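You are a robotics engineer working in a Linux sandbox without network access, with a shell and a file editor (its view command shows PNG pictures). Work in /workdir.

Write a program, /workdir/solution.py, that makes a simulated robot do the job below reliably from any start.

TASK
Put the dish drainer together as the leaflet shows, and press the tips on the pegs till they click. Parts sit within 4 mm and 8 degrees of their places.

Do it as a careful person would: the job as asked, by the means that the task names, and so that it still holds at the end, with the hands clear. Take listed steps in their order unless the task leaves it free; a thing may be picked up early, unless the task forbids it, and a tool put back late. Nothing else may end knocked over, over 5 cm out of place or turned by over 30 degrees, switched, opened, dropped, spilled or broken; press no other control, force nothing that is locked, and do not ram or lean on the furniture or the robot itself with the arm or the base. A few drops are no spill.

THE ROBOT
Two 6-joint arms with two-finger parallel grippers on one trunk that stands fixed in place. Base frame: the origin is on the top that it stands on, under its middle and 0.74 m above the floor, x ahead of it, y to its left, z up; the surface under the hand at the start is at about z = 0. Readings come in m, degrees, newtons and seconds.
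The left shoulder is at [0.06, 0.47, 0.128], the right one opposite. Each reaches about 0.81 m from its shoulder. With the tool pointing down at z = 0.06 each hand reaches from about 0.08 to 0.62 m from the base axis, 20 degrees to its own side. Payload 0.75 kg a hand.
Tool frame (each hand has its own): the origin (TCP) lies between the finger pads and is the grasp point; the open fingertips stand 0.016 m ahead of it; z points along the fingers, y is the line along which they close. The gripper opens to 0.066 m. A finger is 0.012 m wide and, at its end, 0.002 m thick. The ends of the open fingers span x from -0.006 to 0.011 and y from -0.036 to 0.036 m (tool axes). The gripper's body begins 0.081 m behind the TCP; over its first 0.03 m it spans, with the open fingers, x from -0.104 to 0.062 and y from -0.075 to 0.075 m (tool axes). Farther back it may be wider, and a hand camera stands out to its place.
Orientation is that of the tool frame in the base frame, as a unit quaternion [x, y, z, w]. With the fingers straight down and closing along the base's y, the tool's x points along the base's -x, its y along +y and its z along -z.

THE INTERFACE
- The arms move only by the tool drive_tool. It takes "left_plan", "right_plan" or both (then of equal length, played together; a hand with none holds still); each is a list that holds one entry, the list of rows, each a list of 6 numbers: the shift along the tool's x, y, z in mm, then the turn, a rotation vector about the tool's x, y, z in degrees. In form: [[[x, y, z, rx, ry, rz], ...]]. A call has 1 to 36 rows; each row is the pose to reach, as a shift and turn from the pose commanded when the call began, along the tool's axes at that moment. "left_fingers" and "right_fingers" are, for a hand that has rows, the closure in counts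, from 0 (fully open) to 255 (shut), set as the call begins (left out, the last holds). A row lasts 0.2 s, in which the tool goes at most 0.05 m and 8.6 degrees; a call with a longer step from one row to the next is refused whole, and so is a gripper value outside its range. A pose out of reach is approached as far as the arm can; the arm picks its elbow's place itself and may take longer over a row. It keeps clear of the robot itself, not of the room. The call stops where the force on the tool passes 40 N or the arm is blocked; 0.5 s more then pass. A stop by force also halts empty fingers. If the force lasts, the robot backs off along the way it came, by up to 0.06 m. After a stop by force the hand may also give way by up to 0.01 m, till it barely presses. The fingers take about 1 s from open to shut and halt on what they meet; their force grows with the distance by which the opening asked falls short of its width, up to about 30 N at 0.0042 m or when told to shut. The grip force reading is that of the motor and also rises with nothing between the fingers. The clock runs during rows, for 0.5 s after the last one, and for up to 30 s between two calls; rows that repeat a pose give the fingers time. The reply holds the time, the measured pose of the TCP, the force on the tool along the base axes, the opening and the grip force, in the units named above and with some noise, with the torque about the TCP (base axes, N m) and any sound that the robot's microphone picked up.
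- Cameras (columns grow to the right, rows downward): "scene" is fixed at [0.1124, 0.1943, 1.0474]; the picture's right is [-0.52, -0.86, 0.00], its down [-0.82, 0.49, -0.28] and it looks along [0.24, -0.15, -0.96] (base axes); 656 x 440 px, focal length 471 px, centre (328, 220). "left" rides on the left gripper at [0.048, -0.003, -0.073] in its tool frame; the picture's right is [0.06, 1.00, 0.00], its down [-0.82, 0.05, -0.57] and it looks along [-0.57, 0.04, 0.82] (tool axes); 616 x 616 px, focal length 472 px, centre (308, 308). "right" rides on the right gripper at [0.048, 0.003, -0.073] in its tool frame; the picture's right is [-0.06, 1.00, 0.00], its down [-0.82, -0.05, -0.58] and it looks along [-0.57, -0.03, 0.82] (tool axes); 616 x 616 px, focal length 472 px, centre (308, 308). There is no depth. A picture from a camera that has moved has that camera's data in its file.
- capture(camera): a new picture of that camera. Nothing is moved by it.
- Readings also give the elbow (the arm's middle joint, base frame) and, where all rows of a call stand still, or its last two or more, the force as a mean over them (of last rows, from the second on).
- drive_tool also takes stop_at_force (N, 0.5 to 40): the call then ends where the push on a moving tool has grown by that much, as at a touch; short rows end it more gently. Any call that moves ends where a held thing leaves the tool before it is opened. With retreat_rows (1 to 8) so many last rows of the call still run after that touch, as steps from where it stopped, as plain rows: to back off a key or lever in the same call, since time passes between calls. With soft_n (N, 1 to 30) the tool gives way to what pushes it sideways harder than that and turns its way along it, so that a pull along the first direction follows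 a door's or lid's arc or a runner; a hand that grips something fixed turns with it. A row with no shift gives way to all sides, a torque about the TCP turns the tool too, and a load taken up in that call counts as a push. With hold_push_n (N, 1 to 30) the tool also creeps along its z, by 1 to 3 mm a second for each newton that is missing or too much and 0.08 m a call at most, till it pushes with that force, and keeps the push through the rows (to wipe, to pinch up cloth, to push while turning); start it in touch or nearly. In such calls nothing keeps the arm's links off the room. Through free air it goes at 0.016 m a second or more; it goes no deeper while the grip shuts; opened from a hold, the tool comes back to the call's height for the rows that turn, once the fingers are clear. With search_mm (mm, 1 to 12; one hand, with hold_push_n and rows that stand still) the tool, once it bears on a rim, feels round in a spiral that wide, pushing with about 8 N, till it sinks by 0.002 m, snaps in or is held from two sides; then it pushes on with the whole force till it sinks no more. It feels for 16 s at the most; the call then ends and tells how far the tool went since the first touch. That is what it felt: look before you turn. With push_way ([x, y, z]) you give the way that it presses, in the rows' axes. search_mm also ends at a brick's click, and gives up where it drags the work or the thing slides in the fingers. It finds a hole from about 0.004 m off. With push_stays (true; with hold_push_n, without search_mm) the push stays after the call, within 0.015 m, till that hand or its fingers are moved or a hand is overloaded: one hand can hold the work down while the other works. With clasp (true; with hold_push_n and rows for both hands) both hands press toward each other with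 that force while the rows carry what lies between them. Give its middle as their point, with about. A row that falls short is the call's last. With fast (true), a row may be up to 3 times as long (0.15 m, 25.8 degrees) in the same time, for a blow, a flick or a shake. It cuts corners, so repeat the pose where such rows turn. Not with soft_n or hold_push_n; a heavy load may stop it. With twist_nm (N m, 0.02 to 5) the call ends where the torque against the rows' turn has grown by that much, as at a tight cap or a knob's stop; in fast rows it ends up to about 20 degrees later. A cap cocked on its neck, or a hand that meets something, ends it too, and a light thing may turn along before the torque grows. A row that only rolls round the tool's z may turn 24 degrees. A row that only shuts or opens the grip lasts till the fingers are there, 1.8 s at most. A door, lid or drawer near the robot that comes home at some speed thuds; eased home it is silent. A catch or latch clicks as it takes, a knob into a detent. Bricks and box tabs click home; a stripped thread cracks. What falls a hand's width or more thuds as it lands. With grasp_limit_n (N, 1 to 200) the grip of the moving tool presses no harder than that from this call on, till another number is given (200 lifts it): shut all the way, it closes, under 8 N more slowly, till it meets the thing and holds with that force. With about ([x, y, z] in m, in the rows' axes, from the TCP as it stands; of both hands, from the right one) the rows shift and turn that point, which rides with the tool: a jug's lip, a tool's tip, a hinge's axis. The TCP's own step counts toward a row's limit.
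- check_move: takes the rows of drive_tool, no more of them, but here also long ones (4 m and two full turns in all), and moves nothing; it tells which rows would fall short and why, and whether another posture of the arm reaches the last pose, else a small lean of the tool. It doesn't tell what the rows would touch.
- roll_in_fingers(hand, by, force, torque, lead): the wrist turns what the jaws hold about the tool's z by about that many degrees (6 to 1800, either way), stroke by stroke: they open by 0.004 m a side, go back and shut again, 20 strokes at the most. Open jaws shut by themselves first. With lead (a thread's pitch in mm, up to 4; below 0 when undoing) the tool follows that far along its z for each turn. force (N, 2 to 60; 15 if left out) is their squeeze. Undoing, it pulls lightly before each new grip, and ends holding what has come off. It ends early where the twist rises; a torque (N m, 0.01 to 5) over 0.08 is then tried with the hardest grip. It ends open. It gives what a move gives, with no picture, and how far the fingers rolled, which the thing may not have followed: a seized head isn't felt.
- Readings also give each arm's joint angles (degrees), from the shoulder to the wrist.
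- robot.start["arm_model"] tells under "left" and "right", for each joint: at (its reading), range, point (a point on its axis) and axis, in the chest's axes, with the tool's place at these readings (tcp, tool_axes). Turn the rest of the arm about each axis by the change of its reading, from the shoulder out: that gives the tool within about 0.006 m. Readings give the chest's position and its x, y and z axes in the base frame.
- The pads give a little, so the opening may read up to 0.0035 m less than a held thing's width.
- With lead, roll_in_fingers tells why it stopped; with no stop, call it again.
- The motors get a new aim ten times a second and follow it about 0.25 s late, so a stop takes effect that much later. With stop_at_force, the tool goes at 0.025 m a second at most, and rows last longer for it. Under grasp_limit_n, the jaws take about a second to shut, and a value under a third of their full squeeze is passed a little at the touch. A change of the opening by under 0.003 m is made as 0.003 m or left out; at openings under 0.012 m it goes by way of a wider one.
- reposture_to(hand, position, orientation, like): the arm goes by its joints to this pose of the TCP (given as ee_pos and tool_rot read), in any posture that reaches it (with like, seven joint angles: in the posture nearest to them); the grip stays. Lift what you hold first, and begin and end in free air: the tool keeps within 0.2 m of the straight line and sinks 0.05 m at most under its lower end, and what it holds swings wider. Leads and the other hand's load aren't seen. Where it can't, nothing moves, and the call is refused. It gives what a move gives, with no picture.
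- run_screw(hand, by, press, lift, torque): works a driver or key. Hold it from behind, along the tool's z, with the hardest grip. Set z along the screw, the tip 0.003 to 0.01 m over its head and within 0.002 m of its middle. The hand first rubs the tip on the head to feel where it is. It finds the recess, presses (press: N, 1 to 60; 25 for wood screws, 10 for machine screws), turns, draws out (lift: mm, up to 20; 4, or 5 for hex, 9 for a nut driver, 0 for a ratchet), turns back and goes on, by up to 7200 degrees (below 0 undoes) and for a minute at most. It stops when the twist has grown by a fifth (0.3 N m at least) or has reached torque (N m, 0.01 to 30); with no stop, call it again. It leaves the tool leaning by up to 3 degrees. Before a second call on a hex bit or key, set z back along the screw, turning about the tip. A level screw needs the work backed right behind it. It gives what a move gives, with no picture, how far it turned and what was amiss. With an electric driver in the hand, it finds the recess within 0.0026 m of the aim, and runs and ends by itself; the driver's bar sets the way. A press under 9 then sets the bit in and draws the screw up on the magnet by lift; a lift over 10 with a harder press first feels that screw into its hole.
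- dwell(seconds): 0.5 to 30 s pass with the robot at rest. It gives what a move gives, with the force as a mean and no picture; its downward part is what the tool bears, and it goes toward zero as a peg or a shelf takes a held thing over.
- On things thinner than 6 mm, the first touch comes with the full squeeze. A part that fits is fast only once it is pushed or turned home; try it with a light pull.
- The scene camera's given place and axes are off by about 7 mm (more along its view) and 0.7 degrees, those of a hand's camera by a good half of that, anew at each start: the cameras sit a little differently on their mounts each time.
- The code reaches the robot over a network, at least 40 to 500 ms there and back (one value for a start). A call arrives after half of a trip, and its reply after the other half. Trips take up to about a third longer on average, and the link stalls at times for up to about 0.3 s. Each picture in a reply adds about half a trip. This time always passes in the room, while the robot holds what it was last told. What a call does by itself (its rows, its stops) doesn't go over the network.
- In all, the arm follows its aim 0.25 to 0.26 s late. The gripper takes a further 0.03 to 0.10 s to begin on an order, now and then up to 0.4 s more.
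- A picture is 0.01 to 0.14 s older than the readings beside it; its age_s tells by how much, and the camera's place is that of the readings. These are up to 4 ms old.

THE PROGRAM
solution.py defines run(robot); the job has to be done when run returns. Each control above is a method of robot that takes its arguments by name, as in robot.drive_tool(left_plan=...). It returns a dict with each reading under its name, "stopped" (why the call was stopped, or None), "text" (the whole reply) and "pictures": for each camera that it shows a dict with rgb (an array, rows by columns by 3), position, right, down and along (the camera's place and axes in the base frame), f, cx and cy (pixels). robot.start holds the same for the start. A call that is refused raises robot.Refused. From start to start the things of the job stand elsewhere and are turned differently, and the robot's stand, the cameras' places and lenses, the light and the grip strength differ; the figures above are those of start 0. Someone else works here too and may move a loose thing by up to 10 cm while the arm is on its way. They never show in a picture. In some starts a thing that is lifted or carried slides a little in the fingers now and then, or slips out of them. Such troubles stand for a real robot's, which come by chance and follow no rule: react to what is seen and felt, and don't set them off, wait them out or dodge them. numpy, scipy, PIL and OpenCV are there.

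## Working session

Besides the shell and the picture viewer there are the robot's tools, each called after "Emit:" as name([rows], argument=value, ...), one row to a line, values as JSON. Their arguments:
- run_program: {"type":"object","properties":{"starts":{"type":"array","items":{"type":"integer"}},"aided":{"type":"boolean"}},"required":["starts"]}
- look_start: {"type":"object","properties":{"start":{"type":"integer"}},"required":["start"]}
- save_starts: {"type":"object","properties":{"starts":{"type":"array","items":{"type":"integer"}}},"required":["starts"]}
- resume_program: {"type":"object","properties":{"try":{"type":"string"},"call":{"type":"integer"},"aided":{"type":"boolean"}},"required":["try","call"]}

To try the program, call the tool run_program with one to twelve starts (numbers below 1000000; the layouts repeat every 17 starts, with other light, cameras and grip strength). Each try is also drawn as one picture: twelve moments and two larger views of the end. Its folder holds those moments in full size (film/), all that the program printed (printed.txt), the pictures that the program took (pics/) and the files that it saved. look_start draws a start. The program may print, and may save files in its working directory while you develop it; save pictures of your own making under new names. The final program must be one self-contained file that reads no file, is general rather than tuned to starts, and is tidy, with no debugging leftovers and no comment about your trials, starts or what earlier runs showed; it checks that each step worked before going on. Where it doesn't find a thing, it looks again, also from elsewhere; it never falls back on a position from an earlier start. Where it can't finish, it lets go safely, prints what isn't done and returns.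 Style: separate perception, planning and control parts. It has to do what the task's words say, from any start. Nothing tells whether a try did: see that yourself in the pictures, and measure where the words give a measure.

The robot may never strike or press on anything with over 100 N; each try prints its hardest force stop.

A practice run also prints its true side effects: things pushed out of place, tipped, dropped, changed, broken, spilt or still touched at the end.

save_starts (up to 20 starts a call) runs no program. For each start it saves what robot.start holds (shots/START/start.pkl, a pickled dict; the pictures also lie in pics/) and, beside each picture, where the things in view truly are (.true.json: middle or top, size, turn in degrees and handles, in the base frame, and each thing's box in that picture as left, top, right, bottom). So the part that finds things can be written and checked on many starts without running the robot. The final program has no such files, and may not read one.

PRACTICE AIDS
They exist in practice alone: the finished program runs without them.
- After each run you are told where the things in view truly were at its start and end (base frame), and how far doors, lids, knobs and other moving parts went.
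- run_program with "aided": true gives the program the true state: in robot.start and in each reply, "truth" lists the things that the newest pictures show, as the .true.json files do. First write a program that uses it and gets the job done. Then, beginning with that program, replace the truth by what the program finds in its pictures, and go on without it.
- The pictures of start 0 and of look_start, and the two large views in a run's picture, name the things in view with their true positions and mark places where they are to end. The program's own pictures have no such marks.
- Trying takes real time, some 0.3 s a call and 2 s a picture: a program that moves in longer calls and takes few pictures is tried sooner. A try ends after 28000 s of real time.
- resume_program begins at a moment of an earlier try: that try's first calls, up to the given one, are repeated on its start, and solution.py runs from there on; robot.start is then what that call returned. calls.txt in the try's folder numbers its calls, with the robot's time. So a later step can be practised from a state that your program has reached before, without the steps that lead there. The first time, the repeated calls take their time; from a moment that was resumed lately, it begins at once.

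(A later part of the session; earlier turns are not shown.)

```bash
cd /workdir && cat src/k_handle.py src/l_job.py; cat dev/harness.py
```

```text
# ======================================================================================
# Control 3: taking a part, and fitting it into its seat.
# ======================================================================================

GRIP_PUSH, FULL_PUSH = 24, 40  # newtons on a tip that is held, and on one that is pressed from above


class Missing(Failed):
    """A thing isn't where it was thought to be."""

    def __init__(self, name):
        super().__init__(f"the {name} isn't where it was")
        self.name = name


class Errand:
    """One part's way through one hand."""

    def __init__(self, crew, plan):
        self.crew, self.world, self.belief = crew, crew.world, crew.world.belief
        self.name, self.grasp, self.turned, self.seat = plan.name, plan.grasp, plan.turned, plan.seat
        self.side, self.arm, self.kind = plan.side, crew.arms[plan.side], crew.world.kinds[plan.name]
        self.setbacks, self.prodded = 0, None

    @property
    def is_loaded(self):
        return self.world.load(self.side) == self.name

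    def check_grip(self):
        if self.arm.gap < EMPTY_GAP:
            raise Failed(f'the {self.name} has left the fingers')

    def withdraw(self):
        """After a setback: finds out whether the part is still held, and gets clear of what is near."""
        arm, was_loaded = self.arm, self.is_loaded
        self.setbacks += 1
        arm.call(arm.robot.dwell, seconds=1.5)
        if was_loaded and arm.gap < EMPTY_GAP:
            self.world.lose(self.name)
        if self.is_loaded:
            arm.retreat(lambda share: raised(arm.tool, share * (self.seat.depth + HOVER)))
        else:
            if not was_loaded and arm.gap < self.grasp.ajar:
                arm.set_gap(self.grasp.ajar)
            arm.retreat(lambda share: arm.tool @ pose((0, 0, -share * BACK_OFF)))

    # Taking

    def grasp_pose(self, back=0.0):
        return self.world.pose(self.name) @ self.turned @ self.grasp.tool @ pose((0, 0, -back))

    def take(self):
        arm, world, name, depth = self.arm, self.world, self.name, self.world.depth(self.name)
        planned = self.grasp_pose()
        self.crew.claim(self.side, stations(planned, depth)[::3])
        arm.set_gap(self.grasp.wide)
        if not self.crew.go(self.side, [arm.linkage.solve(self.grasp_pose(BACK_OFF))]):
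            raise Failed(f'there is no free way to the {name}')
        root = world.chain(name)[0]
        self.belief.loosen(root, world.slack(root) / 4)
        if not world.see_chain(self.crew.look(self.side), name):
            raise Missing(name)
        if not is_near(self.grasp_pose(), planned, 0.015, 10):
            raise Failed(f'the {name} has been shifted')
        self.reach()
        arm.set_gap(0)
        show('closed', arm, self.grasp_pose())  # dev
        if not max(EMPTY_GAP, self.grasp.width - 7 * MM) < arm.gap < self.grasp.width + 6 * MM:
            raise Missing(name)
        self.belief.attach(name, self.side, self.turned)
        self.belief.loosen(name, spread(1.2, 2 * world.freedom(name), self.grasp.point))
        arm.slide(raised(arm.tool, depth + HOVER), 0.008)
        self.check_grip()
        world.see(self.crew.look(self.side), name)

    def reach(self):
        arm = self.arm
        arm.slide(self.grasp_pose(0.028), 0.012)
        arm.settle(self.grasp_pose(0.028), 0.002)
        arm.slide(self.grasp_pose(), 0.008)
        show('at', arm, self.grasp_pose())  # dev
        if np.linalg.norm(arm.miss(self.grasp_pose())) > 0.007:
            raise Failed(f'the fingers met something on their way to the {self.name}')
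        arm.settle(self.grasp_pose(), 0.0015, tries=2)

    # Fitting

    @property
    def in_hand(self):
        """The part's pose in the tool: as it is held, or as it stands under the fingertips that press it."""
        return self.belief.local[self.name] if self.prodded is None else self.prodded

    @property
    def foot(self):
        return self.in_hand[:3, 3]

    def over_seat(self, height, aside=(0, 0)):
        """The tool's pose that has the part's foot this high over its seat."""
        return pose((*aside, height)) @ self.seat.pose(self.world) @ self.turned @ inverse(self.in_hand)

    @property
    def height(self):
        return self.arm.miss(self.over_seat(0), self.foot)[2]

    def put(self):
        self.carry()
        if self.seat.parent is None:
            self.lower()
            self.release()
        elif self.kind == 'tip':
            self.snap_on()
        else:
            self.enter()
            self.lower()
            self.release()

    def carry(self):
        """Brings the part over its seat, and measures it there. It may have slid on the way."""
        for _ in range(4):
            cost, turned = plan_seating(self.arm.planner, self.grasp, self.seat)
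            if not np.isfinite(cost):
                raise Failed(f"the {self.name} can't be seated as it lies in the fingers")
            self.turned = turned
            hover = self.over_seat(self.seat.depth + HOVER)
            self.crew.claim(self.side, stations(self.over_seat(0), self.seat.depth)[::3])
            if not self.crew.go(self.side, [self.arm.linkage.solve(hover)]):
                raise Failed(f'there is no free way for the {self.name}')
            if self.measure(camera_moves=True):
                return
        raise Failed(f'the {self.name} keeps sliding in the fingers')

    def measure(self, camera_moves):
        """Measures the part against its seat: with its own hand's camera, and with the other's from the side.

        True if the tool can seat it much as planned."""
        self.check_grip()
        world, watcher, planned = self.world, other(self.side), self.over_seat(0)
        scores = {name: [] for name in world.chain(self.seat.parent) + [self.name]}
        for name in scores:
            self.belief.loosen(name, world.slack(name) / (9 if name == self.name else 16))
        for count, camera in enumerate((self.side, watcher) * 2):
            doubt = self.belief.expect(self.seat.parent, self.name)[1]
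            if count > 1 and np.diag(doubt)[:3].max() < (0.8 * MM) ** 2:
                break
            if camera == watcher and (camera_moves or count > 1):
                shot = self.crew.view(watcher, self.name, doubt, elevations=(20, 55))
            else:
                shot = self.crew.look(camera)
            for name in scores if shot is not None else ():
                scores[name].append(world.see(shot, name))
        note('  rel sd', np.sqrt(np.diag(self.belief.expect(self.seat.parent, self.name)[1]))[:3] * 1000, scores)  # dev
        self.check_grip()
        for name, seen in scores.items():
            if self.seat.parent and not any(seen) and (0.0 in seen or name == self.name):
                raise Missing(name)
        return is_near(self.over_seat(0), planned, 0.012, 7)

    def line_up(self, attempt, tolerance):
        """Hovers just over the seat's mouth. Every other time that it missed, it measures anew."""
        if attempt % 2 == 0 and (attempt or self.kind == 'tip'):
            self.arm.slide(self.over_seat(self.seat.depth + 0.008), 0.006)
            if not self.measure(camera_moves=attempt == 4):
                self.arm.slide(raised(self.arm.tool, HOVER))
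                self.carry()
        hover = self.over_seat(self.seat.depth + 0.003)
        self.arm.slide(hover, 0.004)
        self.arm.settle(hover, tolerance, self.foot)
        self.check_grip()
        show('over', self.arm, self.over_seat(self.seat.depth), self.foot)  # dev
        if np.linalg.norm(self.arm.miss(hover, self.foot)) > 0.006:
            raise Failed(f"the {self.name} can't be brought over its seat")

    def enter(self):
        """Lowers the part lightly until it is felt to be in its seat's mouth."""
        rim = self.seat.depth
        for attempt in range(6):
            self.line_up(attempt, 0.0009)
            self.arm.slide(self.over_seat(rim - 0.007), 0.0025, touching=True)
            show('tap', self.arm, self.over_seat(rim), self.foot)  # dev
            for radius in (0.0015, 0.003):
                if self.height > rim - 0.0038:
                    self.wiggle(rim - 0.007, radius)
            if self.height < rim - 0.0038:
                return
        raise Failed(f"the {self.name} doesn't go into its seat")

    def wiggle(self, height, radius):
        ring = [radius * np.array([np.cos(a), np.sin(a)]) for a in np.linspace(0, 2 * np.pi, 8)]
        tools = [self.over_seat(height, aside) for aside in ring + [(0, 0)]]
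        self.arm.follow(list(self.arm.linkage.solve(np.array(tools))), touching=True)
        show('wiggle', self.arm, self.over_seat(0), self.foot)  # dev

    def lower(self):
        """Goes on down in short steps, as far as the part follows."""
        while self.height > 0.0015:
            before = self.height
            target = max(before - 0.02, -0.003)
            self.arm.slide(self.over_seat(target), 0.005, touching=True)
            show('down', self.arm, self.over_seat(0), self.foot)  # dev
            if self.seat.parent and self.height > max(target + 0.005, 0.002):
                self.wiggle(max(self.height - 0.008, -0.004), 0.0015)
            if self.height > before - 0.001:
                break
        if self.seat.parent and self.height > 0.005:
            raise Failed(f'the {self.name} sticks on its way into its seat')

    def release(self):
        self.check_grip()
        self.arm.set_gap(self.grasp.ajar)
        show('open', self.arm, self.over_seat(0), self.foot)  # dev
        self.note_seated()
        self.arm.slide(self.arm.tool @ pose((0, 0, -BACK_OFF)))

    def note_seated(self):
        parent = self.seat.parent
        self.world.add(self.name, self.kind, parent, self.seat.local @ self.turned, self.world.play(self.name, parent))

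    # Pressing a tip home

    def snap_on(self):
        """Sets a tip on its stud and presses it: in the grip, and if that isn't enough, from above."""
        clicks = self.world.clicks
        self.start_on_stud()
        held = self.in_hand
        self.release()
        for _ in range(3):
            if self.world.clicks == clicks:
                self.press_from_above(held)
        if self.world.clicks == clicks:
            raise Failed(f"the {self.name} doesn't click")
        self.note_seated()

    def start_on_stud(self):
        rim = self.seat.depth
        for attempt in range(12):
            self.line_up(attempt, 0.0006)
            self.arm.slide(self.over_seat(rim - 0.002), 0.0017, touching=True)
            show('tap', self.arm, self.over_seat(rim), self.foot)  # dev
            if self.press(GRIP_PUSH) or self.arm.gap < self.grasp.width - 4.5 * MM:
                return
            if -0.012 < self.height < rim - 0.002:
                self.measure(camera_moves=False)
                show('seen', self.arm, self.over_seat(0), self.foot)  # dev
                if self.height < rim - 0.002 and np.linalg.norm(self.arm.miss(self.over_seat(0), self.foot)[:2]) < 0.004:
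                    return
            self.arm.slide(raised(self.arm.tool, rim + 0.003 - self.height), 0.004, touching=True)
        raise Failed(f"the {self.name} doesn't go onto its peg")

    def press_from_above(self, held):
        """Presses on the tip's top with the shut fingertips, the tool leaning as it did to hold it."""
        world, arm = self.world, self.arm
        self.belief.loosen(self.seat.parent, world.slack(self.seat.parent) / 4)
        self.belief.loosen(self.name, spread((0.5, 0.5, 4), 0))
        if not any([world.see_chain(self.crew.look(side), self.name) for side in SIDES]):
            raise Missing(self.name)
        up, high = held[:3, 2], max(self.belief.local[self.name][2, 3] - self.seat.local[2, 3], 0.003)
        touch = np.array([PAD_X - 4.5 * MM * np.clip(up[0] / 0.15, -1, 1), 0, FINGERTIP_Z])
        self.prodded = pose(touch - TIP_HEIGHT * MM * up, held[:3, :3])
        arm.set_gap(0)
        arm.slide(self.over_seat(high + 0.012))
        arm.settle(self.over_seat(high + 0.006), 0.001, self.foot)
        arm.slide(self.over_seat(high - 0.001), 0.002, touching=True)
        show('prod %.1f' % (high * 1000), arm, self.over_seat(0), self.foot)  # dev
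        self.press(FULL_PUSH)
        arm.slide(raised(arm.tool, 0.008), 0.004, touching=True)
        arm.slide(arm.tool @ pose((0, 0, -0.025)))
        arm.set_gap(self.grasp.wide)

    def press(self, most):
        """Pushes straight down, harder and harder while the tip goes on. True at the click."""
        arm, drift, clicks = self.arm, np.zeros(2), self.world.clicks
        for force in range(4, most + 1, 4):
            arm.push(self.over_seat(self.height, -drift), -force * UP)
            show('press %d' % force, arm, self.over_seat(0), self.foot)  # dev
            miss = arm.miss(self.over_seat(0), self.foot)
            on_rim = force >= 12 and miss[2] > self.seat.depth - 0.002
            astray = miss[2] < -0.007 or np.linalg.norm(miss[:2]) > 0.007
            if self.world.clicks > clicks or on_rim or astray or arm.force > 34:
                break
            drift += 0.5 * miss[:2]
        arm.follow([arm.joints], touching=True)
        show('eased', arm, self.over_seat(0), self.foot)  # dev
        return self.world.clicks > clicks


# ======================================================================================
# The job: the leaflet's steps in their order, each checked before the next.
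# ======================================================================================

class Job:
    """fitted: the seat of each part that is in. errand: the part under way, if any."""

    def __init__(self, robot):
        self.world = World(robot)
        self.crew = Crew(robot, self.world)
        self.scout = Scout(self.crew)
        self.fitted, self.errand = {}, None

    def steps(self):
        """(kind, seat) for each part. Of the pegs, those far from the holder come first."""
        world = self.world

        def on_base(x, y, top):
            return Seat('base', pose(np.array([x, y, FLOOR_Z]) * MM), top - FLOOR_Z)
        for x, kind in zip(HOOP_SOCKETS, ['tall hoop'] * 2 + ['low hoop'] * 2):
            yield kind, on_base(x, 0, SOCKET_Z)
        yield 'cup', on_base(*CUP_FRAME, FRAME_Z)
        yield 'divider', Seat('cup', pose((0, 0, 3 * MM)), 86)
        shoulder = world.linkages[self.crew.free_sides(world.pose('peg holder')[:3, 3])[0]].shoulder
        seats = [on_base(x, y, SOCKET_Z) for x, y in PEG_SOCKETS]
        for seat in sorted(seats, key=lambda seat: -np.linalg.norm(seat.pose(world)[:3, 3] - shoulder)):
            yield 'peg', seat
        for peg in [name for name in self.fitted if world.kinds[name] == 'peg']:
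            yield 'tip', Seat(peg, pose((0, 0, 108 * MM)), 10)

    def choose(self, kind, seat):
        world, best = self.world, None
        for name in [name for name in world.known() if world.kinds[name] == kind and name not in self.fitted]:
            for arm in self.crew.arms.values():
                best = plan_transfer(arm.planner, name, world.pose(name), world.depth(name), seat,
                                     best.cost if best else np.inf) or best
        if best is None:
            raise Failed(f'no hand can bring a {kind} to its place')
        return best

    def fit(self, kind, seat):
        trouble = None
        for _ in range(8):
            try:
                if trouble:
                    self.recover(trouble)
                if self.errand is None:
                    self.scout.review()
                    plan = self.choose(kind, seat)
                    note('=====', plan.name, plan.side, 'lean %.0f cost %.1f' % (180 - lean_of(plan.grasp.tool), plan.cost))  # dev
                    self.errand = Errand(self.crew, plan)
                    self.errand.take()
                self.errand.put()
                done, self.errand, trouble = self.errand, None, None
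                self.crew.drop_claims()
                if done.seat is seat and self.scout.inspect(done.name, seat):
                    self.fitted[done.name] = seat
                    return
            except Failed as failure:
                trouble = failure
                print(f'Setback: {trouble}.')
                note('SETBACK', ROB[0].n, trouble)  # dev
        raise Failed(f"a {kind} couldn't be fitted")

    def recover(self, trouble):
        """Gets the hand clear, and what is known up to date."""
        errand = self.errand
        if errand:
            errand.withdraw()
            self.errand = errand if errand.is_loaded else None
        self.crew.drop_claims()
        checkpoint(self)  # dev
        if isinstance(trouble, Missing):
            self.scout.trace(trouble.name)

    def do(self):
        if 'low hoop' not in self.world.kinds.values():  # dev
            self.scout.survey()
        for number, (kind, seat) in enumerate(self.steps()):
            if number >= len(self.fitted):  # dev
                checkpoint(self)  # dev
                self.fit(kind, seat)
        for side in SIDES:
            self.crew.park(side)


def run(robot):
    try:
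        Job(robot).do()
    except Failed as trouble:
        print(f'Not finished: {trouble}.')


# ---------------------------------------------------------------- dev harness
import pickle, time, sys, traceback, os
np.set_printoptions(precision=2, suppress=True, linewidth=220)
LOGF = open('log.txt', 'w')
T0 = time.time()
def note(*a):
    print(*a, file=LOGF, flush=True)
log = note
CALLS, MOVES, SEEN, META, ROB = [], [], [], [], []
class Counted:
    def __init__(s, robot, n=0): s.robot, s.n, s.start, s.Refused, s.truth, s.t = robot, n, robot.start, robot.Refused, robot.start.get('truth'), 0
    def __getattr__(s, k):
        if k.startswith('__'): raise AttributeError(k)
        f = getattr(s.robot, k)
        def g(**kw):
            s.n += 1
            try: r = f(**kw)
            except s.Refused as e: log('   REFUSED', s.n, k, e); raise
            if r.get('truth'): s.truth = r['truth']
            s.t = r.get('t', s.t)
            extra = [l for l in r['text'].split('\n') if l and not l.startswith(('left_', 'right_', 'chest', 't:', 'left joints', 'right joints', 'head pan'))]
            if k == 'capture' and 'heard' in r['text']: log('   call', s.n, k, extra)
            if k != 'capture' and (extra or r.get('stopped')): log('   call', s.n, k, r.get('stopped'), extra)
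            return r
        return g
_call = Arm.call
def call(self, control, **a):
    try: _call(self, control, **a)
    finally:
        r, s = self.reply, self.side
        CALLS.append((ROB[0].n, s, r['t'], self.aim_is_sure, self.aim.copy(), self.world.belief.angles[s].copy(), r[s + '_force'], r[s + '_ft_torque'], r[s + '_finger_gap'], self.world.load(s), r[s + '_joint angles']))
Arm.call = call
_locate = locate
QUIET = [0]
def locate(shot, shape, expected, covariance, covers=(), *a, **k):
    m = _locate(shot, shape, expected, covariance, covers, *a, **k)
    if QUIET[0] or not hasattr(shot, 'number'): return m
    names = {id(v): n for n, v in SHAPES.items()}
    d = step_of(inverse(expected) @ m.M)
    if m.seen > 0: log('     pic', shot.number, shot.camera, names.get(id(shape), 'tip'), 'score %.2f seen %.0f share %.2f strain %.1f' % (m.score, m.seen, m.share, m.strain), d[:3] * 1000, np.degrees(d[3:]))
    SEEN.append((shot.number, names.get(id(shape), 'tip'), expected, covariance, m.M, m.score, [(names.get(id(c)), T) for c, T in covers if id(c) in names]))
    return m
_sightings = sightings
def sightings(world, shot, rest, *a, **k):
    QUIET[0] += 1
    try: out = _sightings(world, shot, rest, *a, **k)
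    finally: QUIET[0] -= 1
    log('     search', shot.number, shot.camera, rest.kind, ' '.join('%.2f/%.2f(%.0f,%.0f,%.0f)' % (m.score, m.share, *T[:2, 3] * 1000, yaw_of(T)) for m, T in out[:4]))
    return out
_develop = World.develop
NPIC = [0]
def develop(self, camera, picture):
    shot = _develop(self, camera, picture); NPIC[0] += 1; shot.number = NPIC[0]
    cv2.imwrite('s%03d.png' % shot.number, shot.rgb[..., ::-1])
    META.append((shot.number, {k: v for k, v in picture.items() if k != 'rgb'}, camera, cv2.imencode('.png', shot.blocked)[1], self.pose('picture'), ROB[0].n, ROB[0].truth, {n: (self.kinds[n], self.pose(n)) for n in self.known()}, {s: (self.belief.joints(s), self.gaps[s]) for s in SIDES}))
    return shot
World.develop = develop
def flush():
    pickle.dump((META, SEEN), open('seen.pkl', 'wb')); pickle.dump((MOVES, CALLS), open('moves.pkl', 'wb'))
def show(tag, arm, goal, point=(0, 0, 0)):
    log(' ', tag, 'c%d t%.0f' % (ROB[0].n, arm.reply['t']), 'miss', (apply(arm.tool, point) - apply(goal, point)) * 1000, np.degrees(turn_vector(arm.tool[:3, :3] @ goal[:3, :3].T)).round(1), 'F', arm.reply[arm.side + '_force'], 'gap', arm.reply[arm.side + '_finger_gap'])
def checkpoint(job):
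    w = job.world; n = ROB[0].n
    if job.errand: return
    state = dict(start={k: v for k, v in ROB[0].start.items()}, n=n,
                 belief={k: v for k, v in vars(w.belief).items() if k != 'linkages'},
                 world={k: v for k, v in vars(w).items() if k not in ('linkages', 'belief')},
                 arms={s: {k: v for k, v in vars(a).items() if k not in ('robot', 'world', 'linkage', 'planner')} for s, a in job.crew.arms.items()},
                 fitted={k: (s.parent, s.local, s.depth / MM) for k, s in job.fitted.items()})
    pickle.dump(state, open('ck%d.pkl' % n, 'wb')); log('CHECKPOINT', n, 'real %.0f' % (time.time() - T0), 'sim %.0f' % ROB[0].t); flush()
def make_job(robot):
    robot = Counted(robot); ROB[:] = [robot]
    if robot.start.get('t', 1) == 0 and 'arm_model' in robot.start: return Job(robot)
    state = pickle.load(open(open('/workdir/dev/resume.txt').read().strip(), 'rb'))
    robot.start, robot.n = state['start'], state['n']
    job = Job(robot); vars(job.world.belief).update(state['belief']); vars(job.world).update(state['world'])
    for s, a in job.crew.arms.items(): vars(a).update(state['arms'][s])
    job.__dict__.update(state.get('job', {}))
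    job.fitted = {k: Seat(*v) for k, v in state['fitted'].items()}
    return job
def run(robot):
    job = make_job(robot)
    try: job.do()
    except Failed as trouble: print('Not finished:', trouble); log('NOT FINISHED', trouble)
    except SystemExit: log('EXIT')
    except Exception: log(traceback.format_exc()); raise
    finally:
        log('END real %.0f sim %.0f calls %d pics %d' % (time.time() - T0, ROB[0].t, ROB[0].n, NPIC[0])); flush()
```

```bash
cd /workdir; cat dev/lg.sh dev/ed.py dev/lib.py; ls runs | tail -30
```

```text
#!/bin/bash
# lg.sh RUN [regex]: compact view of a run's log
grep -E "${2:-^(=====|SETBACK|final|NOT|END|EXIT|LOOK|Trace|   call|   REF)}" /workdir/runs/$1*/log.txt -h | sed -E 's/ t[0-9]+ miss//; s/ gap 0.0/ g/; s/([0-9]\.[0-9]{2})[0-9]{3,}/\1/g; s/np.float64//g; s/  +/ /g; s/\[ /[/g; s/ \]/]/g' | cut -c1-${3:-170}
import glob
def sub(p,a,b):
    p=glob.glob(f'/workdir/src/{p}*')[0] if '/' not in p else '/workdir/'+p
    s=open(p).read()
    if s.count(a)!=1: print('!!! NO UNIQUE MATCH',p,s.count(a),a[:70]); return
    open(p,'w').write(s.replace(a,b))
import glob,os
os.environ.setdefault('OMP_NUM_THREADS','1')
from u import *
for _f in sorted(glob.glob('/workdir/src/*.py')): exec(compile(open(_f).read(),_f,'exec'))
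def overlay(shot,items,k=1,gam=.7,covers=()):
    im=cv2.resize((255*(shot.rgb/255.)**gam).astype('u1'),None,fx=k,fy=k,interpolation=cv2.INTER_CUBIC)
    for j,(shape,M) in enumerate(items):
        e=Edges(shot,shape,M,[it for i,it in enumerate(items) if i!=j]+list(covers),1200)
        for u,v in (shot.project(apply(M,e.points))+.5)*k-.5: cv2.circle(im,(int(round(u)),int(round(v))),0 if k<2 else 1,[(255,0,0),(0,160,255),(255,0,255),(255,255,0)][j%4],-1)
    return im
def readT(r,s): return pose(r[s+'_ee_pos'],Rot.from_quat(r[s+'_tool_rot']).as_matrix())
KIND = {'drainer base': 'base', 'tall plate hoop': 'tall hoop', 'low plate hoop': 'low hoop', 'glass peg': 'peg', 'cutlery cup': 'cup', 'cup divider': 'divider', 'peg tip': 'tip', 'peg holder': 'peg holder', 'hoop holder': 'hoop holder', 'drainer leaflet': 'leaflet'}
def truth(s):
    out=[]
    for cam in ('scene','left','right'):
        for t in json.load(open(f'/workdir/shots/{s}/pics/000_{cam}.true.json'))['things']:
            if not any(o['name']==t['name'] and o['centre']==t['centre'] for o in out): out.append(t)
    return out
class Fake:
    def __init__(s,n): s.start=pickle.load(open(f'/workdir/shots/{n}/start.pkl','rb'))
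def trueworld(s):
    job=Job(Dummy(Fake(s).start)); world=job.world; n=0
    things=truth(s)
    if s==12: things=things+[dict(name='hoop holder',centre=[.286,.331],yaw=-77),dict(name='peg holder',centre=[.434,-.251],yaw=-92)]
    for t in things:
        k = KIND.get(t['name']); T = upright(*t['centre'][:2], t['yaw'])
        if k in ('base', 'hoop holder', 'peg holder', 'cup', 'leaflet'): world.add(k, k, None, T, flat_spread(1, .5))
        if k == 'tip': n += 1; world.add('tip %d' % n, k, None, T, flat_spread(1, 0))
    world.lost.clear(); world.kinds.update({'hoop 1':'low hoop','hoop 3':'low hoop'})
    for side in SIDES: world.belief.angles[side]=np.radians([0,-100,85,0,90,0])
    return job
def note(*a): print(*a)
class Dummy:
    Refused=RuntimeError
    def __init__(s,start): s.start=start
def loadck(path):
    state=pickle.load(open(glob.glob('/workdir/runs/'+path)[0],'rb'))
    job=Job(Dummy(state['start'])); vars(job.world.belief).update(state['belief']); vars(job.world).update(state['world'])
    job.fitted={k:Seat(*v) for k,v in state['fitted'].items()}
    return job
006_start4
006_start7
007_start4
008_start0
009_start0
010_start0
011_start0
012_start0
013_start1
013_start2
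014_start1
015_start1
016_start1
017_start10
017_start3
017_start5
017_start6
017_start8
017_start9
018_start11
018_start12
018_start3
018_start5
019_start11
019_start12
019_start3
019_start4
019_start5
019_start7
020_start3
```

View /workdir/start0/pics/000_scene.png

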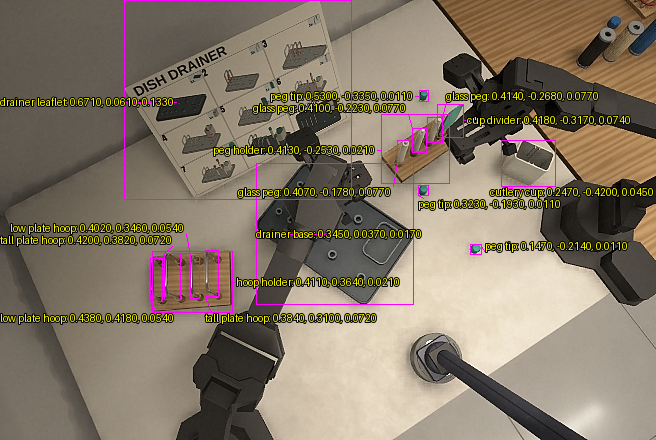

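```bash
cd /workdir && dev/lg.sh 019_start12 '^(=====|SETBACK|final|NOT|END|EXIT|LOOK|Trace|   call|   REF|  [a-z])' | head -90
```

```text
 check base [0.63]
 check base [0.62]
 check leaflet [0.46]
 check leaflet [0.47]
 check hoop holder [0.61]
 check hoop holder [0.58]
 check peg holder [0.48]
 check peg holder [0.57]
 check cup [0.53]
 check cup [0.68]
 check tip 1 [0.69]
 check tip 1 [0.64]
 check tip 2 [0.69]
 check tip 2 [0.75]
 check tip 3 [0.75]
 check tip 3 [0.69]
===== hoop 3 left lean 28 cost 0.7
 at c74 [-0.05 0.22 -1.51] [0.4 0.2 -0.1] F [0.6, 2.1, 3.8] g245
 closed c75 [-0.25 -0.28 -2.31] [0.4 0.4 -0.1] F [0.3, 1.2, 3.0] g026
 rel sd [0.19 0.17 0.14] {'base': [0.54, 0.49], 'hoop 3': [0.73, 0.49]}
 over c84 [-0.69 0.3 3.05] [0.1 0.1 -0.1] F [-1.1, 1.5, -5.0] g026
 tap c85 [-0.34 0.04 -9.45] [0. 0.1 0.] F [1.1, -1.9, 1.4] g026
 down c86 [-0.31 -1.12 -0.33] [-0.3 0.1 0.2] F [-4.8, 9.3, 1.0] g026
 open c87 [0.41 -0.24 -1.84] [-0. -0.1 0.1] F [0.8, 0.8, 2.2] g136
final hoop 3 [0.51, 0.40] 2.1 mm 2.6 deg [-0.42 -0.11 0.09]
===== hoop 1 left lean 18 cost 0.5
 at c96 [-0.01 0.57 -0.47] [-0.1 -0. 0.2] F [1.1, -0.3, 3.3] g247
 closed c97 [-0.21 0.47 -0.98] [-0. 0.1 0.] F [-0.3, 0.6, 4.6] g027
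 rel sd [0.7 0.22 0.13] {'base': [0.59, 0.52], 'hoop 1': [0.58, 0.56]}
 over c113 [0.69 0.05 0.99] [0.1 -0.1 -0.1] F [-2.9, 6.1, -5.0] g027
 tap c114 [0.58 -2.61 -0.68] [-0.6 -0.4 -0.3] F [8.4, -14.9, 5.8] g026
 wiggle c115 [-0.05 -2.81 19.2] [-0.7 -0.2 -0.2] F [9.4, -15.9, 5.7] g026
 wiggle c116 [2.25 -3.24 19.14] [-0.7 -0.5 -0.1] F [10.3, -16.5, 3.9] g026
 over c122 [-2.16 1.38 -0.95] [0.4 0.4 -0.] F [-8.2, 14.1, -3.9] g026
 tap c123 [0.54 -2.09 -1.7] [-0.4 -0.2 -0.1] F [6.9, -14.1, 5.0] g026
 wiggle c124 [-0.38 0.15 17.57] [-0.2 0. -0.1] F [-0.7, 1.3, -2.6] g026
 wiggle c125 [0.69 -0.42 11.65] [0.1 0.3 0.] F [10.2, -15.6, 1.7] g026
 down c126 [0.62 -1.28 -2.22] [-0. -0.1 -0.1] F [10.6, -16.2, 3.4] g026
 open c127 [0.31 -1.58 -3.02] [-0.2 -0.1 -0.1] F [8.9, -15.5, 2.1] g145
final hoop 1 [0.0, 0.0] 0.0 mm 0.0 deg [0. 0. 0.]
 check hoop 1 [0.0, 0.38]
final hoop 1 [1.0] 4.6 mm 7.4 deg [0.62 -5.13 0.3]
 check hoop 1 [0.0, 0.41]
final hoop 1 [1.0] 12.6 mm 15.0 deg [0.4 -4.1 -0.4]
 check hoop 1 [0.33]
===== hoop 1 right lean 28 cost 3.2
 at c153 [-0. -0.47 0.27] [-0. -0.2 0.2] F [-0.4, 0.6, 2.8] g238
 closed c154 [-0.2 -0.46 -0.54] [-0.1 -0.1 0.1] F [-1.5, -1.3, 2.7] g043
 rel sd [1.61 0.27 0.21] {'base': [0.51, 0.63, 0.46, 0.55], 'hoop 1': [0.26, 0.49, 0.29, 0.59]}
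SETBACK 164 the hoop 1 can't be seated as it lies in the fingers
SETBACK 166 the hoop 1 can't be seated as it lies in the fingers
SETBACK 167 the hoop 1 can't be seated as it lies in the fingers
SETBACK 168 the hoop 1 can't be seated as it lies in the fingers
SETBACK 169 the hoop 1 can't be seated as it lies in the fingers
SETBACK 170 the hoop 1 can't be seated as it lies in the fingers
SETBACK 171 the hoop 1 can't be seated as it lies in the fingers
NOT FINISHED a tall hoop couldn't be fitted
END real 282 sim 350 calls 171 pics 54
```

```bash
cd /workdir && dev/lg.sh 019_start5 '^(=====|SETBACK|final|NOT|END|EXIT|LOOK|Trace|   call|   REF|  [a-z])' 130 | sed -n '1,32p;60,150p'
```

```text
 check base [0.64]
 check base [0.64]
 check leaflet [0.57]
 check leaflet [0.56]
 check hoop holder [0.49]
 check hoop holder [0.65]
 check cup [0.0, 0.0]
 check tip 1 [0.61]
 check tip 1 [0.59]
 check tip 2 [0.58]
 check tip 2 [0.58]
 check tip 3 [0.66]
 check tip 3 [0.69]
 check peg holder [0.42]
 check peg holder [0.53]
 check cup [0.59]
 check cup [0.69]
===== hoop 3 left lean 18 cost 0.3
 at c86 [-0.01 0.57 -0.33] [-0. 0.1 0.2] F [0.5, -1.1, 3.7] g245
 closed c87 [0.59 1.41 -1.16] [0.1 -0.1 0.1] F [1.3, -2.4, 4.1] g03
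 rel sd [0.15 0.33 0.23] {'base': [0.69, 0.57], 'hoop 3': [0.66, 0.68]}
 over c97 [0.24 -0.35 3.67] [-0.2 0.1 0.] F [-4.9, 8.9, -4.5] g03
 tap c98 [-0.5 0.39 -7.51] [0. 0.1 0.1] F [1.7, -1.4, 3.1] g03
 down c99 [1.96 -0.53 -0.45] [-0.2 -0.2 -0.1] F [2.5, -4.5, 7.5] g03
 open c100 [1.72 0.55 -3.04] [-0.1 -0.2 0.2] F [1.4, -1.1, 3.0] g14
final hoop 3 [0.71, 0.69] 2.6 mm 2.8 deg [0.05 0.12 -0.13]
===== hoop 1 left lean 12 cost 0.2
 at c110 [-0.37 0.01 -0.11] [0.1 0.1 -0.1] F [-0.3, -1.4, 2.9] g24
 closed c111 [0.32 1.13 -2.41] [0.1 0.1 -0.] F [0.7, -3.0, 3.9] g027
 rel sd [0.21 0.64 0.22] {'base': [0.67, 0.49], 'hoop 1': [0.74, 0.52]}
 over c124 [-0.49 -0.66 2.58] [-0.2 0. -0.] F [-6.6, 11.1, -3.9] g027
 tap c125 [-0.68 -0.22 -7.33] [-0.2 0. 0.2] F [1.5, -5.1, 3.5] g027
 down c203 [0.22 0.23 1.22] [0.1 -0.2 -0.] F [0.2, 1.8, 11.9] g51
 open c204 [0.22 -0.19 1.35] [-0.1 -0.2 -0.] F [0.5, 0.0, -0.1] g6
final cup [0.66, 0.73] 1.2 mm 0.1 deg [-0.09 -0.36 1.12]
===== divider right lean 0 cost 0.1
 at c214 [0.49 -0.3 0.1] [-0.3 0.1 0.1] F [0.1, 0.4, 3.1] g22
 closed c215 [0.1 -0.09 -1.68] [-0.1 0.2 -0.3] F [-0.2, 1.4, 1.4] g027
 rel sd [0.17 0.12 0.22] {'base': [0.65, 0.67], 'cup': [0.65, 0.68], 'divider': [0.68, 0.52]}
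 over c224 [-0.47 -0.22 1.96] [0.1 0.2 -0.1] F [-0.1, 1.5, 3.1] g027
 tap c225 [0.04 -0.96 -7.94] [0.1 0. -0.1] F [0.6, -0.2, 2.2] g027
 down c226 [0.68 -0.04 57.96] [0.2 -0.1 -0.1] F [0.0, 0.1, 3.0] g027
 down c227 [-0.99 -1.17 37.22] [-0.1 0.1 -0.] F [0.7, 0.9, 2.9] g027
 down c228 [-0.6 -0.35 17.04] [-0. 0. 0.] F [-0.8, 1.6, 2.9] g027
 down c229 [-0.85 -0.02 -0.54] [0.1 0.1 -0.] F [0.3, 2.9, 9.3] g027
 open c230 [0.06 -0.02 -0.34] [0.1 -0. -0.] F [0.9, 1.9, 1.7] g118
final divider [0.59, 0.66] 0.8 mm 1.0 deg [-0.18 1.48 -0.59]
===== peg 1 right lean 0 cost 0.0
 at c241 [0.4 0.27 -0.15] [0. 0.3 -0.1] F [0.8, 0.6, 3.1] g328
 closed c242 [0.88 -1.26 -2.38] [-0.4 0. -0.2] F [4.9, 1.3, 4.0] g13
 rel sd [0.15 0.11 0.23] {'base': [0.60, 0.50], 'peg 1': [0.50, 0.57]}
 over c255 [0.78 0.19 2.63] [-0. -0.1 -0.1] F [1.9, 4.6, -2.1] g13
 tap c256 [-0.91 -0.72 -8.63] [-0.2 0.1 0.1] F [-0.2, -3.9, 0.4] g13
 down c257 [-0.99 -0.47 -0.32] [-0.2 0. 0.2] F [1.3, 5.6, 9.3] g13
 open c258 [-0.85 -0.6 -2.79] [-0.3 0.1 0.2] F [-0.3, 0.3, 3.8] g23
final peg 1 [0.57, 0.48] 0.7 mm 0.5 deg [0.09 -0.12 -0.04]
===== peg 2 right lean 0 cost 0.0
 at c268 [-0.73 0.07 -0.49] [-0.1 0.1 -0.] F [0.6, 1.4, 3.8] g33
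 closed c269 [-0.92 0.31 -1.15] [0.3 0.3 0.1] F [-1.3, 1.4, 4.4] g13
 rel sd [0.57 0.4 0.45] {'base': [None, 0.53], 'peg 2': [0.58, 0.62]}
 over c283 [-0.79 0.05 4.15] [-0. 0.2 -0.1] F [-1.3, -6.7, -4.2] g13
 tap c284 [-0.31 -0.08 -5.76] [0. 0.1 0.2] F [-0.7, 0.9, 3.5] g13
 down c285 [-0.22 0.19 0.28] [-0.1 0.1 0.1] F [0.9, 3.7, 8.6] g13
 open c286 [0.25 -0.15 -1.44] [-0.1 -0.1 -0.2] F [0.5, -0.2, 2.3] g23
final peg 2 [0.61, 0.57] 0.3 mm 0.1 deg [0.13 -0.28 0.15]
===== peg 3 right lean 0 cost 0.0
 at c296 [0.17 -0.39 0.61] [-0.1 0. 0.] F [0.7, -0.7, 3.3] g33
 closed c297 [-0.43 -0.59 -0.19] [-0.1 0. 0.] F [-0.2, -0.7, 5.6] g13
 rel sd [0.16 0.11 0.2] {'base': [0.49, 0.61], 'peg 3': [0.54, 0.61]}
 over c305 [-0.06 0.1 2.94] [0.3 0.1 0.1] F [1.4, 0.7, 2.9] g13
 tap c306 [0.19 -0.59 -6.93] [-0. -0.1 0.1] F [-0.1, 0.2, 3.8] g13
 down c307 [-0.64 0.8 0.51] [0.1 0.1 0.] F [1.9, 4.4, 10.8] g13
 open c308 [-0.46 1.37 0.49] [0.3 0.1 0.] F [-0.1, 3.4, 0.3] g23
final peg 3 [0.64, 0.58] 0.6 mm 0.5 deg [0.22 -0.43 0.11]
===== tip 1 right lean 0 cost 2.6
 at c317 [-0.12 -0.24 -0.49] [-0. 0. 0.1] F [-0.2, -1.4, 3.0] g38
 closed c318 [-0.72 -0.44 -1.58] [-0.1 0.1 0.2] F [-0.9, -0.7, 5.1] g165
 rel sd [0.24 0.19 0.33] {'base': [0.50, 0.58], 'peg 1': [0.42, 0.56], 'tip 1': [0.55, 0.47]}
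 rel sd [0.2 0.2 0.31] {'base': [0.50, 0.58], 'peg 1': [0.62, 0.64], 'tip 1': [0.54, 0.60]}
 over c336 [-0.18 0.31 4.18] [0.1 0.1 -0.1] F [1.6, 8.1, 1.1] g187
 tap c337 [0.75 -0.11 -2.37] [-0.1 -0.2 0.2] F [4.6, 13.6, 2.8] g187
 press 4 c338 [-0.25 0.16 6.36] [0.1 0. 0.2] F [-0.9, -1.1, 3.5] g187
 press 8 c339 [-0.49 -0.39 4.58] [-0. 0.1 0.2] F [-1.4, -1.9, 9.0] g187
 press 12 c340 [-0.1 0.11 3.55] [-0. -0.1 0.2] F [-0.5, 2.9, 14.8] g187
 press 16 c341 [-0.28 -0.34 2.89] [-0.2 0.1 0.2] F [-1.0, 1.4, 19.1] g187
 call 342 drive_tool None ['heard: snap']
 press 20 c342 [0.03 0.2 -0.5] [-0.3 0.1 0.3] F [0.5, 3.8, 18.8] g187
 eased c343 [0.28 0.71 -1.52] [-0.3 -0. 0.2] F [2.9, 11.6, 3.3] g187
 open c344 [-0.06 -0.38 -1.59] [-0.5 0. 0.2] F [0.4, -0.1, -1.5] g278
final tip 1 [0.56, 0.45] 0.8 mm 0.8 deg [-0.12 0.45 -0.77]
===== tip 2 right lean 0 cost 2.6
 at c353 [-0.65 0.12 -1.02] [-0. 0.3 0.1] F [-0.7, 1.2, 3.3] g377
 closed c354 [-0.34 0.3 -1.93] [0. 0.2 0.5] F [0.8, 2.5, 4.5] g165
 rel sd [0.19 0.18 0.28] {'base': [0.53, 0.39], 'peg 2': [0.62, 0.60], 'tip 2': [0.68, 0.65]}
 rel sd [0.18 0.19 0.27] {'base': [None, 0.39], 'peg 2': [0.71, 0.61], 'tip 2': [0.60, 0.62]}
 over c366 [-0.1 -0.47 3.15] [-0. 0. 0.2] F [-0.7, -0.2, -4.6] g185
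 tap c367 [0.2 -0.14 -2.57] [0.1 -0. 0.] F [-0.2, -0.8, 2.8] g185
 press 4 c368 [0.2 -0.05 5.73] [0.1 -0. 0.] F [1.2, 7.5, 7.7] g185
 press 8 c369 [0.11 -1.3 4.19] [-0.3 -0.1 0.] F [-0.4, -2.0, 8.2] g185
 press 12 c370 [0.52 -1.49 2.82] [-0.6 -0.1 0.] F [-1.6, -6.7, 12.3] g185
 press 16 c371 [0.46 0.17 1.95] [-0.1 -0.2 -0.] F [0.7, -0.8, 17.4] g185
 call 372 drive_tool None ['heard: snap']
 press 20 c372 [0.3 0.07 -1.96] [-0.6 -0. -0.] F [1.0, 4.3, 21.0] g185
 eased c373 [0.47 0.11 -1.8] [-0.5 -0.2 -0.] F [0.6, 8.8, 2.7] g185
 open c374 [0.55 0.45 -1.9] [-0.4 -0.1 -0.] F [1.9, 10.0, 2.4] g285
final tip 2 [0.56, 0.49] 1.1 mm 0.6 deg [-0.06 -0.11 -1.07]
===== tip 3 right lean 20 cost 3.4
 at c385 [0.49 0.63 0.59] [0.2 -0.1 0.1] F [-10.5, -5.2, 1.0] g375
 closed c386 [1.09 0.61 0.47] [-0.1 -0.2 0.1] F [-13.1, -6.2, 1.1] g165
 rel sd [0.26 0.14 0.27] {'base': [0.56, 0.60], 'peg 3': [0.45, 0.61], 'tip 3': [0.62, 0.71]}
 rel sd [0.24 0.13 0.27] {'base': [0.56, 0.61], 'peg 3': [0.49, 0.59], 'tip 3': [0.69, 0.64]}
 over c404 [-0.23 -0.24 2.57] [-0.1 0.1 -0.] F [-4.1, -4.8, -2.3] g19
 tap c405 [-0.74 0.22 -1.34] [0.2 0.1 -0.1] F [-0.8, 0.6, 3.8] g19
 press 4 c406 [0.51 -0.91 7.34] [-0.1 -0.3 0.2] F [0.3, 0.7, 3.9] g19
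 press 8 c407 [1.33 -1.06 4.87] [-0.4 -0.4 0.2] F [1.7, 1.6, 8.5] g19
 press 12 c408 [1.42 -0.87 3.07] [-0.4 -0.4 0.1] F [1.8, 0.5, 13.9] g19
 call 409 drive_tool None ['heard: snap']
 press 16 c409 [1.33 -1.59 -1.42] [-0.7 -0.4 -0.1] F [-0.6, 1.1, 15.4] g19
 eased c410 [0.87 -2.16 -1.79] [-0.9 -0.2 -0.1] F [0.0, 0.0, -1.9] g19
 open c411 [1.08 -1.71 -1.7] [-0.8 -0.3 -0.1] F [3.6, 5.7, -0.4] g28
final tip 3 [0.76, 0.74] 1.5 mm 0.9 deg [-0.24 -0.78 -1.37]
END real 707 sim 760 calls 417 pics 122
```

```bash
cd /workdir && mkdir -p old/c6a && cp src/*.py old/c6a/ && grep -h "  check " runs/01[789]*/log.txt | grep -E "holder|base|cup|leaflet" | sed -E 's/np.float64//g; s/([0-9]\.[0-9]{2})[0-9]+/\1/g' | awk '{k=$2; if ($3=="holder") k=k" holder"; s=$0; sub(/.*\[/,"[",s); gsub(/ /,"",s); a[k]=a[k] s} END {for (k in a) print k, a[k]}'; dev/lg.sh 019_start11 'peg holder' 170 | head -24
```

```text
peg holder [0.43][0.43][0.59][0.57][0.57][0.52][0.0,0.35][0.52][0.0,0.29][0.48][0.57][0.51][0.51][0.61][0.72][0.42][0.53][0.56][0.65]
base [0.56][0.59][0.65][0.62][0.61][0.63][0.63][0.67][0.56][0.49][0.63][0.62][0.63][0.64][0.61][0.65][0.65][0.64][0.64][0.65][0.65]
leaflet [0.0,0.0][0.0,0.0][0.0,0.0][0.0,0.0][0.0,0.29][0.0,0.0][0.41][0.0,0.0][0.0,0.0][0.0,0.0][0.51][0.48][0.46][0.47][0.52][0.49][0.43][0.40][0.57][0.56][0.51][0.49]
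cup [0.63][0.64][0.63][0.53][0.64][0.59][0.72][0.68][0.53][0.68][0.67][0.64][0.67][0.67][0.0,0.0][0.59][0.69][0.72][0.70]
hoop holder [0.48][0.62][0.53][0.55][0.57][0.61][0.59][0.62][0.49][0.57][0.61][0.58][0.63][0.53][0.52][0.50][0.49][0.65][0.53][0.63]
 search 13 scene peg holder 0.40/1.00(478,-244,-99) 0.40/1.00(467,-244,-82) 0.23/0.65(498,276,176) 0.19/0.85(540,16,-94)
 pic 18 right peg holder score 0.07 seen 2078 share 0.72 strain 0.3 [1.19 -0.64 -0.35] [-0.04 -0.01 -1.38]
 pic 18 right peg holder score 0.27 seen 2447 share 0.89 strain 20.8 [-12.75 14.35 -1.88] [-0.13 0.13 16.76]
 pic 18 right peg holder score 0.27 seen 2447 share 0.89 strain 20.8 [-12.75 14.35 -1.88] [-0.13 0.13 16.76]
 pic 18 right peg holder score 0.27 seen 2445 share 0.89 strain 17.3 [-12.72 14.31 -1.98] [-0.22 0.12 16.77]
 pic 19 left peg holder score 0.32 seen 1225 share 0.69 strain 15.8 [-16.07 13.28 -1.9] [0.09 -0.17 16.79]
 pic 19 left peg holder score 0.36 seen 1377 share 0.75 strain 16.4 [15.85 -13.38 -2.02] [-0.15 0.03 16.81]
 pic 19 left peg holder score 0.36 seen 1377 share 0.75 strain 16.4 [15.85 -13.38 -2.02] [-0.15 0.03 16.81]
 pic 19 left peg holder score 0.36 seen 1387 share 0.76 strain 13.2 [15.93 -13.35 -2.13] [-0.14 -0. 16.82]
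 check peg holder [0.0, 0.35]
 pic 20 right peg holder score 0.53 seen 1517 share 0.59 strain 21.8 [-4.68 0.17 -2.7] [-0.16 0.16 0.1]
 pic 20 right peg holder score 0.53 seen 1247 share 0.44 strain 21.6 [4.66 -0.2 -2.69] [0.27 -0.16 0.11]
 pic 20 right peg holder score 0.53 seen 1247 share 0.44 strain 21.6 [4.66 -0.2 -2.69] [0.27 -0.16 0.11]
 pic 20 right peg holder score 0.53 seen 1250 share 0.45 strain 12.5 [4.71 -0.2 -2.83] [0.18 -0.11 0.12]
 check peg holder [0.52]
 pic 30 scene peg holder score 0.50 seen 258 share 0.45 strain 0.6 [-1.88 0.65 0.25] [-0. 0.05 0.13]
 pic 37 scene peg holder score 0.46 seen 278 share 0.49 strain 0.8 [-2.17 0.29 0.67] [-0.02 0.08 0.04]
 pic 44 scene peg holder score 0.46 seen 170 share 0.30 strain 0.3 [-1.23 0.26 0.6] [-0.01 0.08 0.08]
 pic 51 scene peg holder score 0.37 seen 282 share 0.52 strain 0.9 [-2.18 0.07 0.92] [-0.01 0.11 0.11]
 pic 58 scene peg holder score 0.73 seen 55 share 0.07 strain 0.1 [-0.32 -0.58 0.62] [-0.01 0.07 0.]
 pic 65 scene peg holder score 0.49 seen 245 share 0.43 strain 0.5 [-1.72 -0.15 0.59] [-0.02 0.06 -0.08]
 pic 66 right peg holder score 0.35 seen 1344 share 0.39 strain 1.0 [-1.28 0.83 -0.47] [-0.07 -0.02 -0.21]
 pic 66 right peg holder score 0.36 seen 1352 share 0.39 strain 1.7 [-1.22 0.77 -0.9] [-0.08 -0.03 -0.22]
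 pic 67 right peg holder score 0.30 seen 2146 share 0.73 strain 5.8 [0.16 -1.1 -1.61] [-0.12 0.1 0.1]
```

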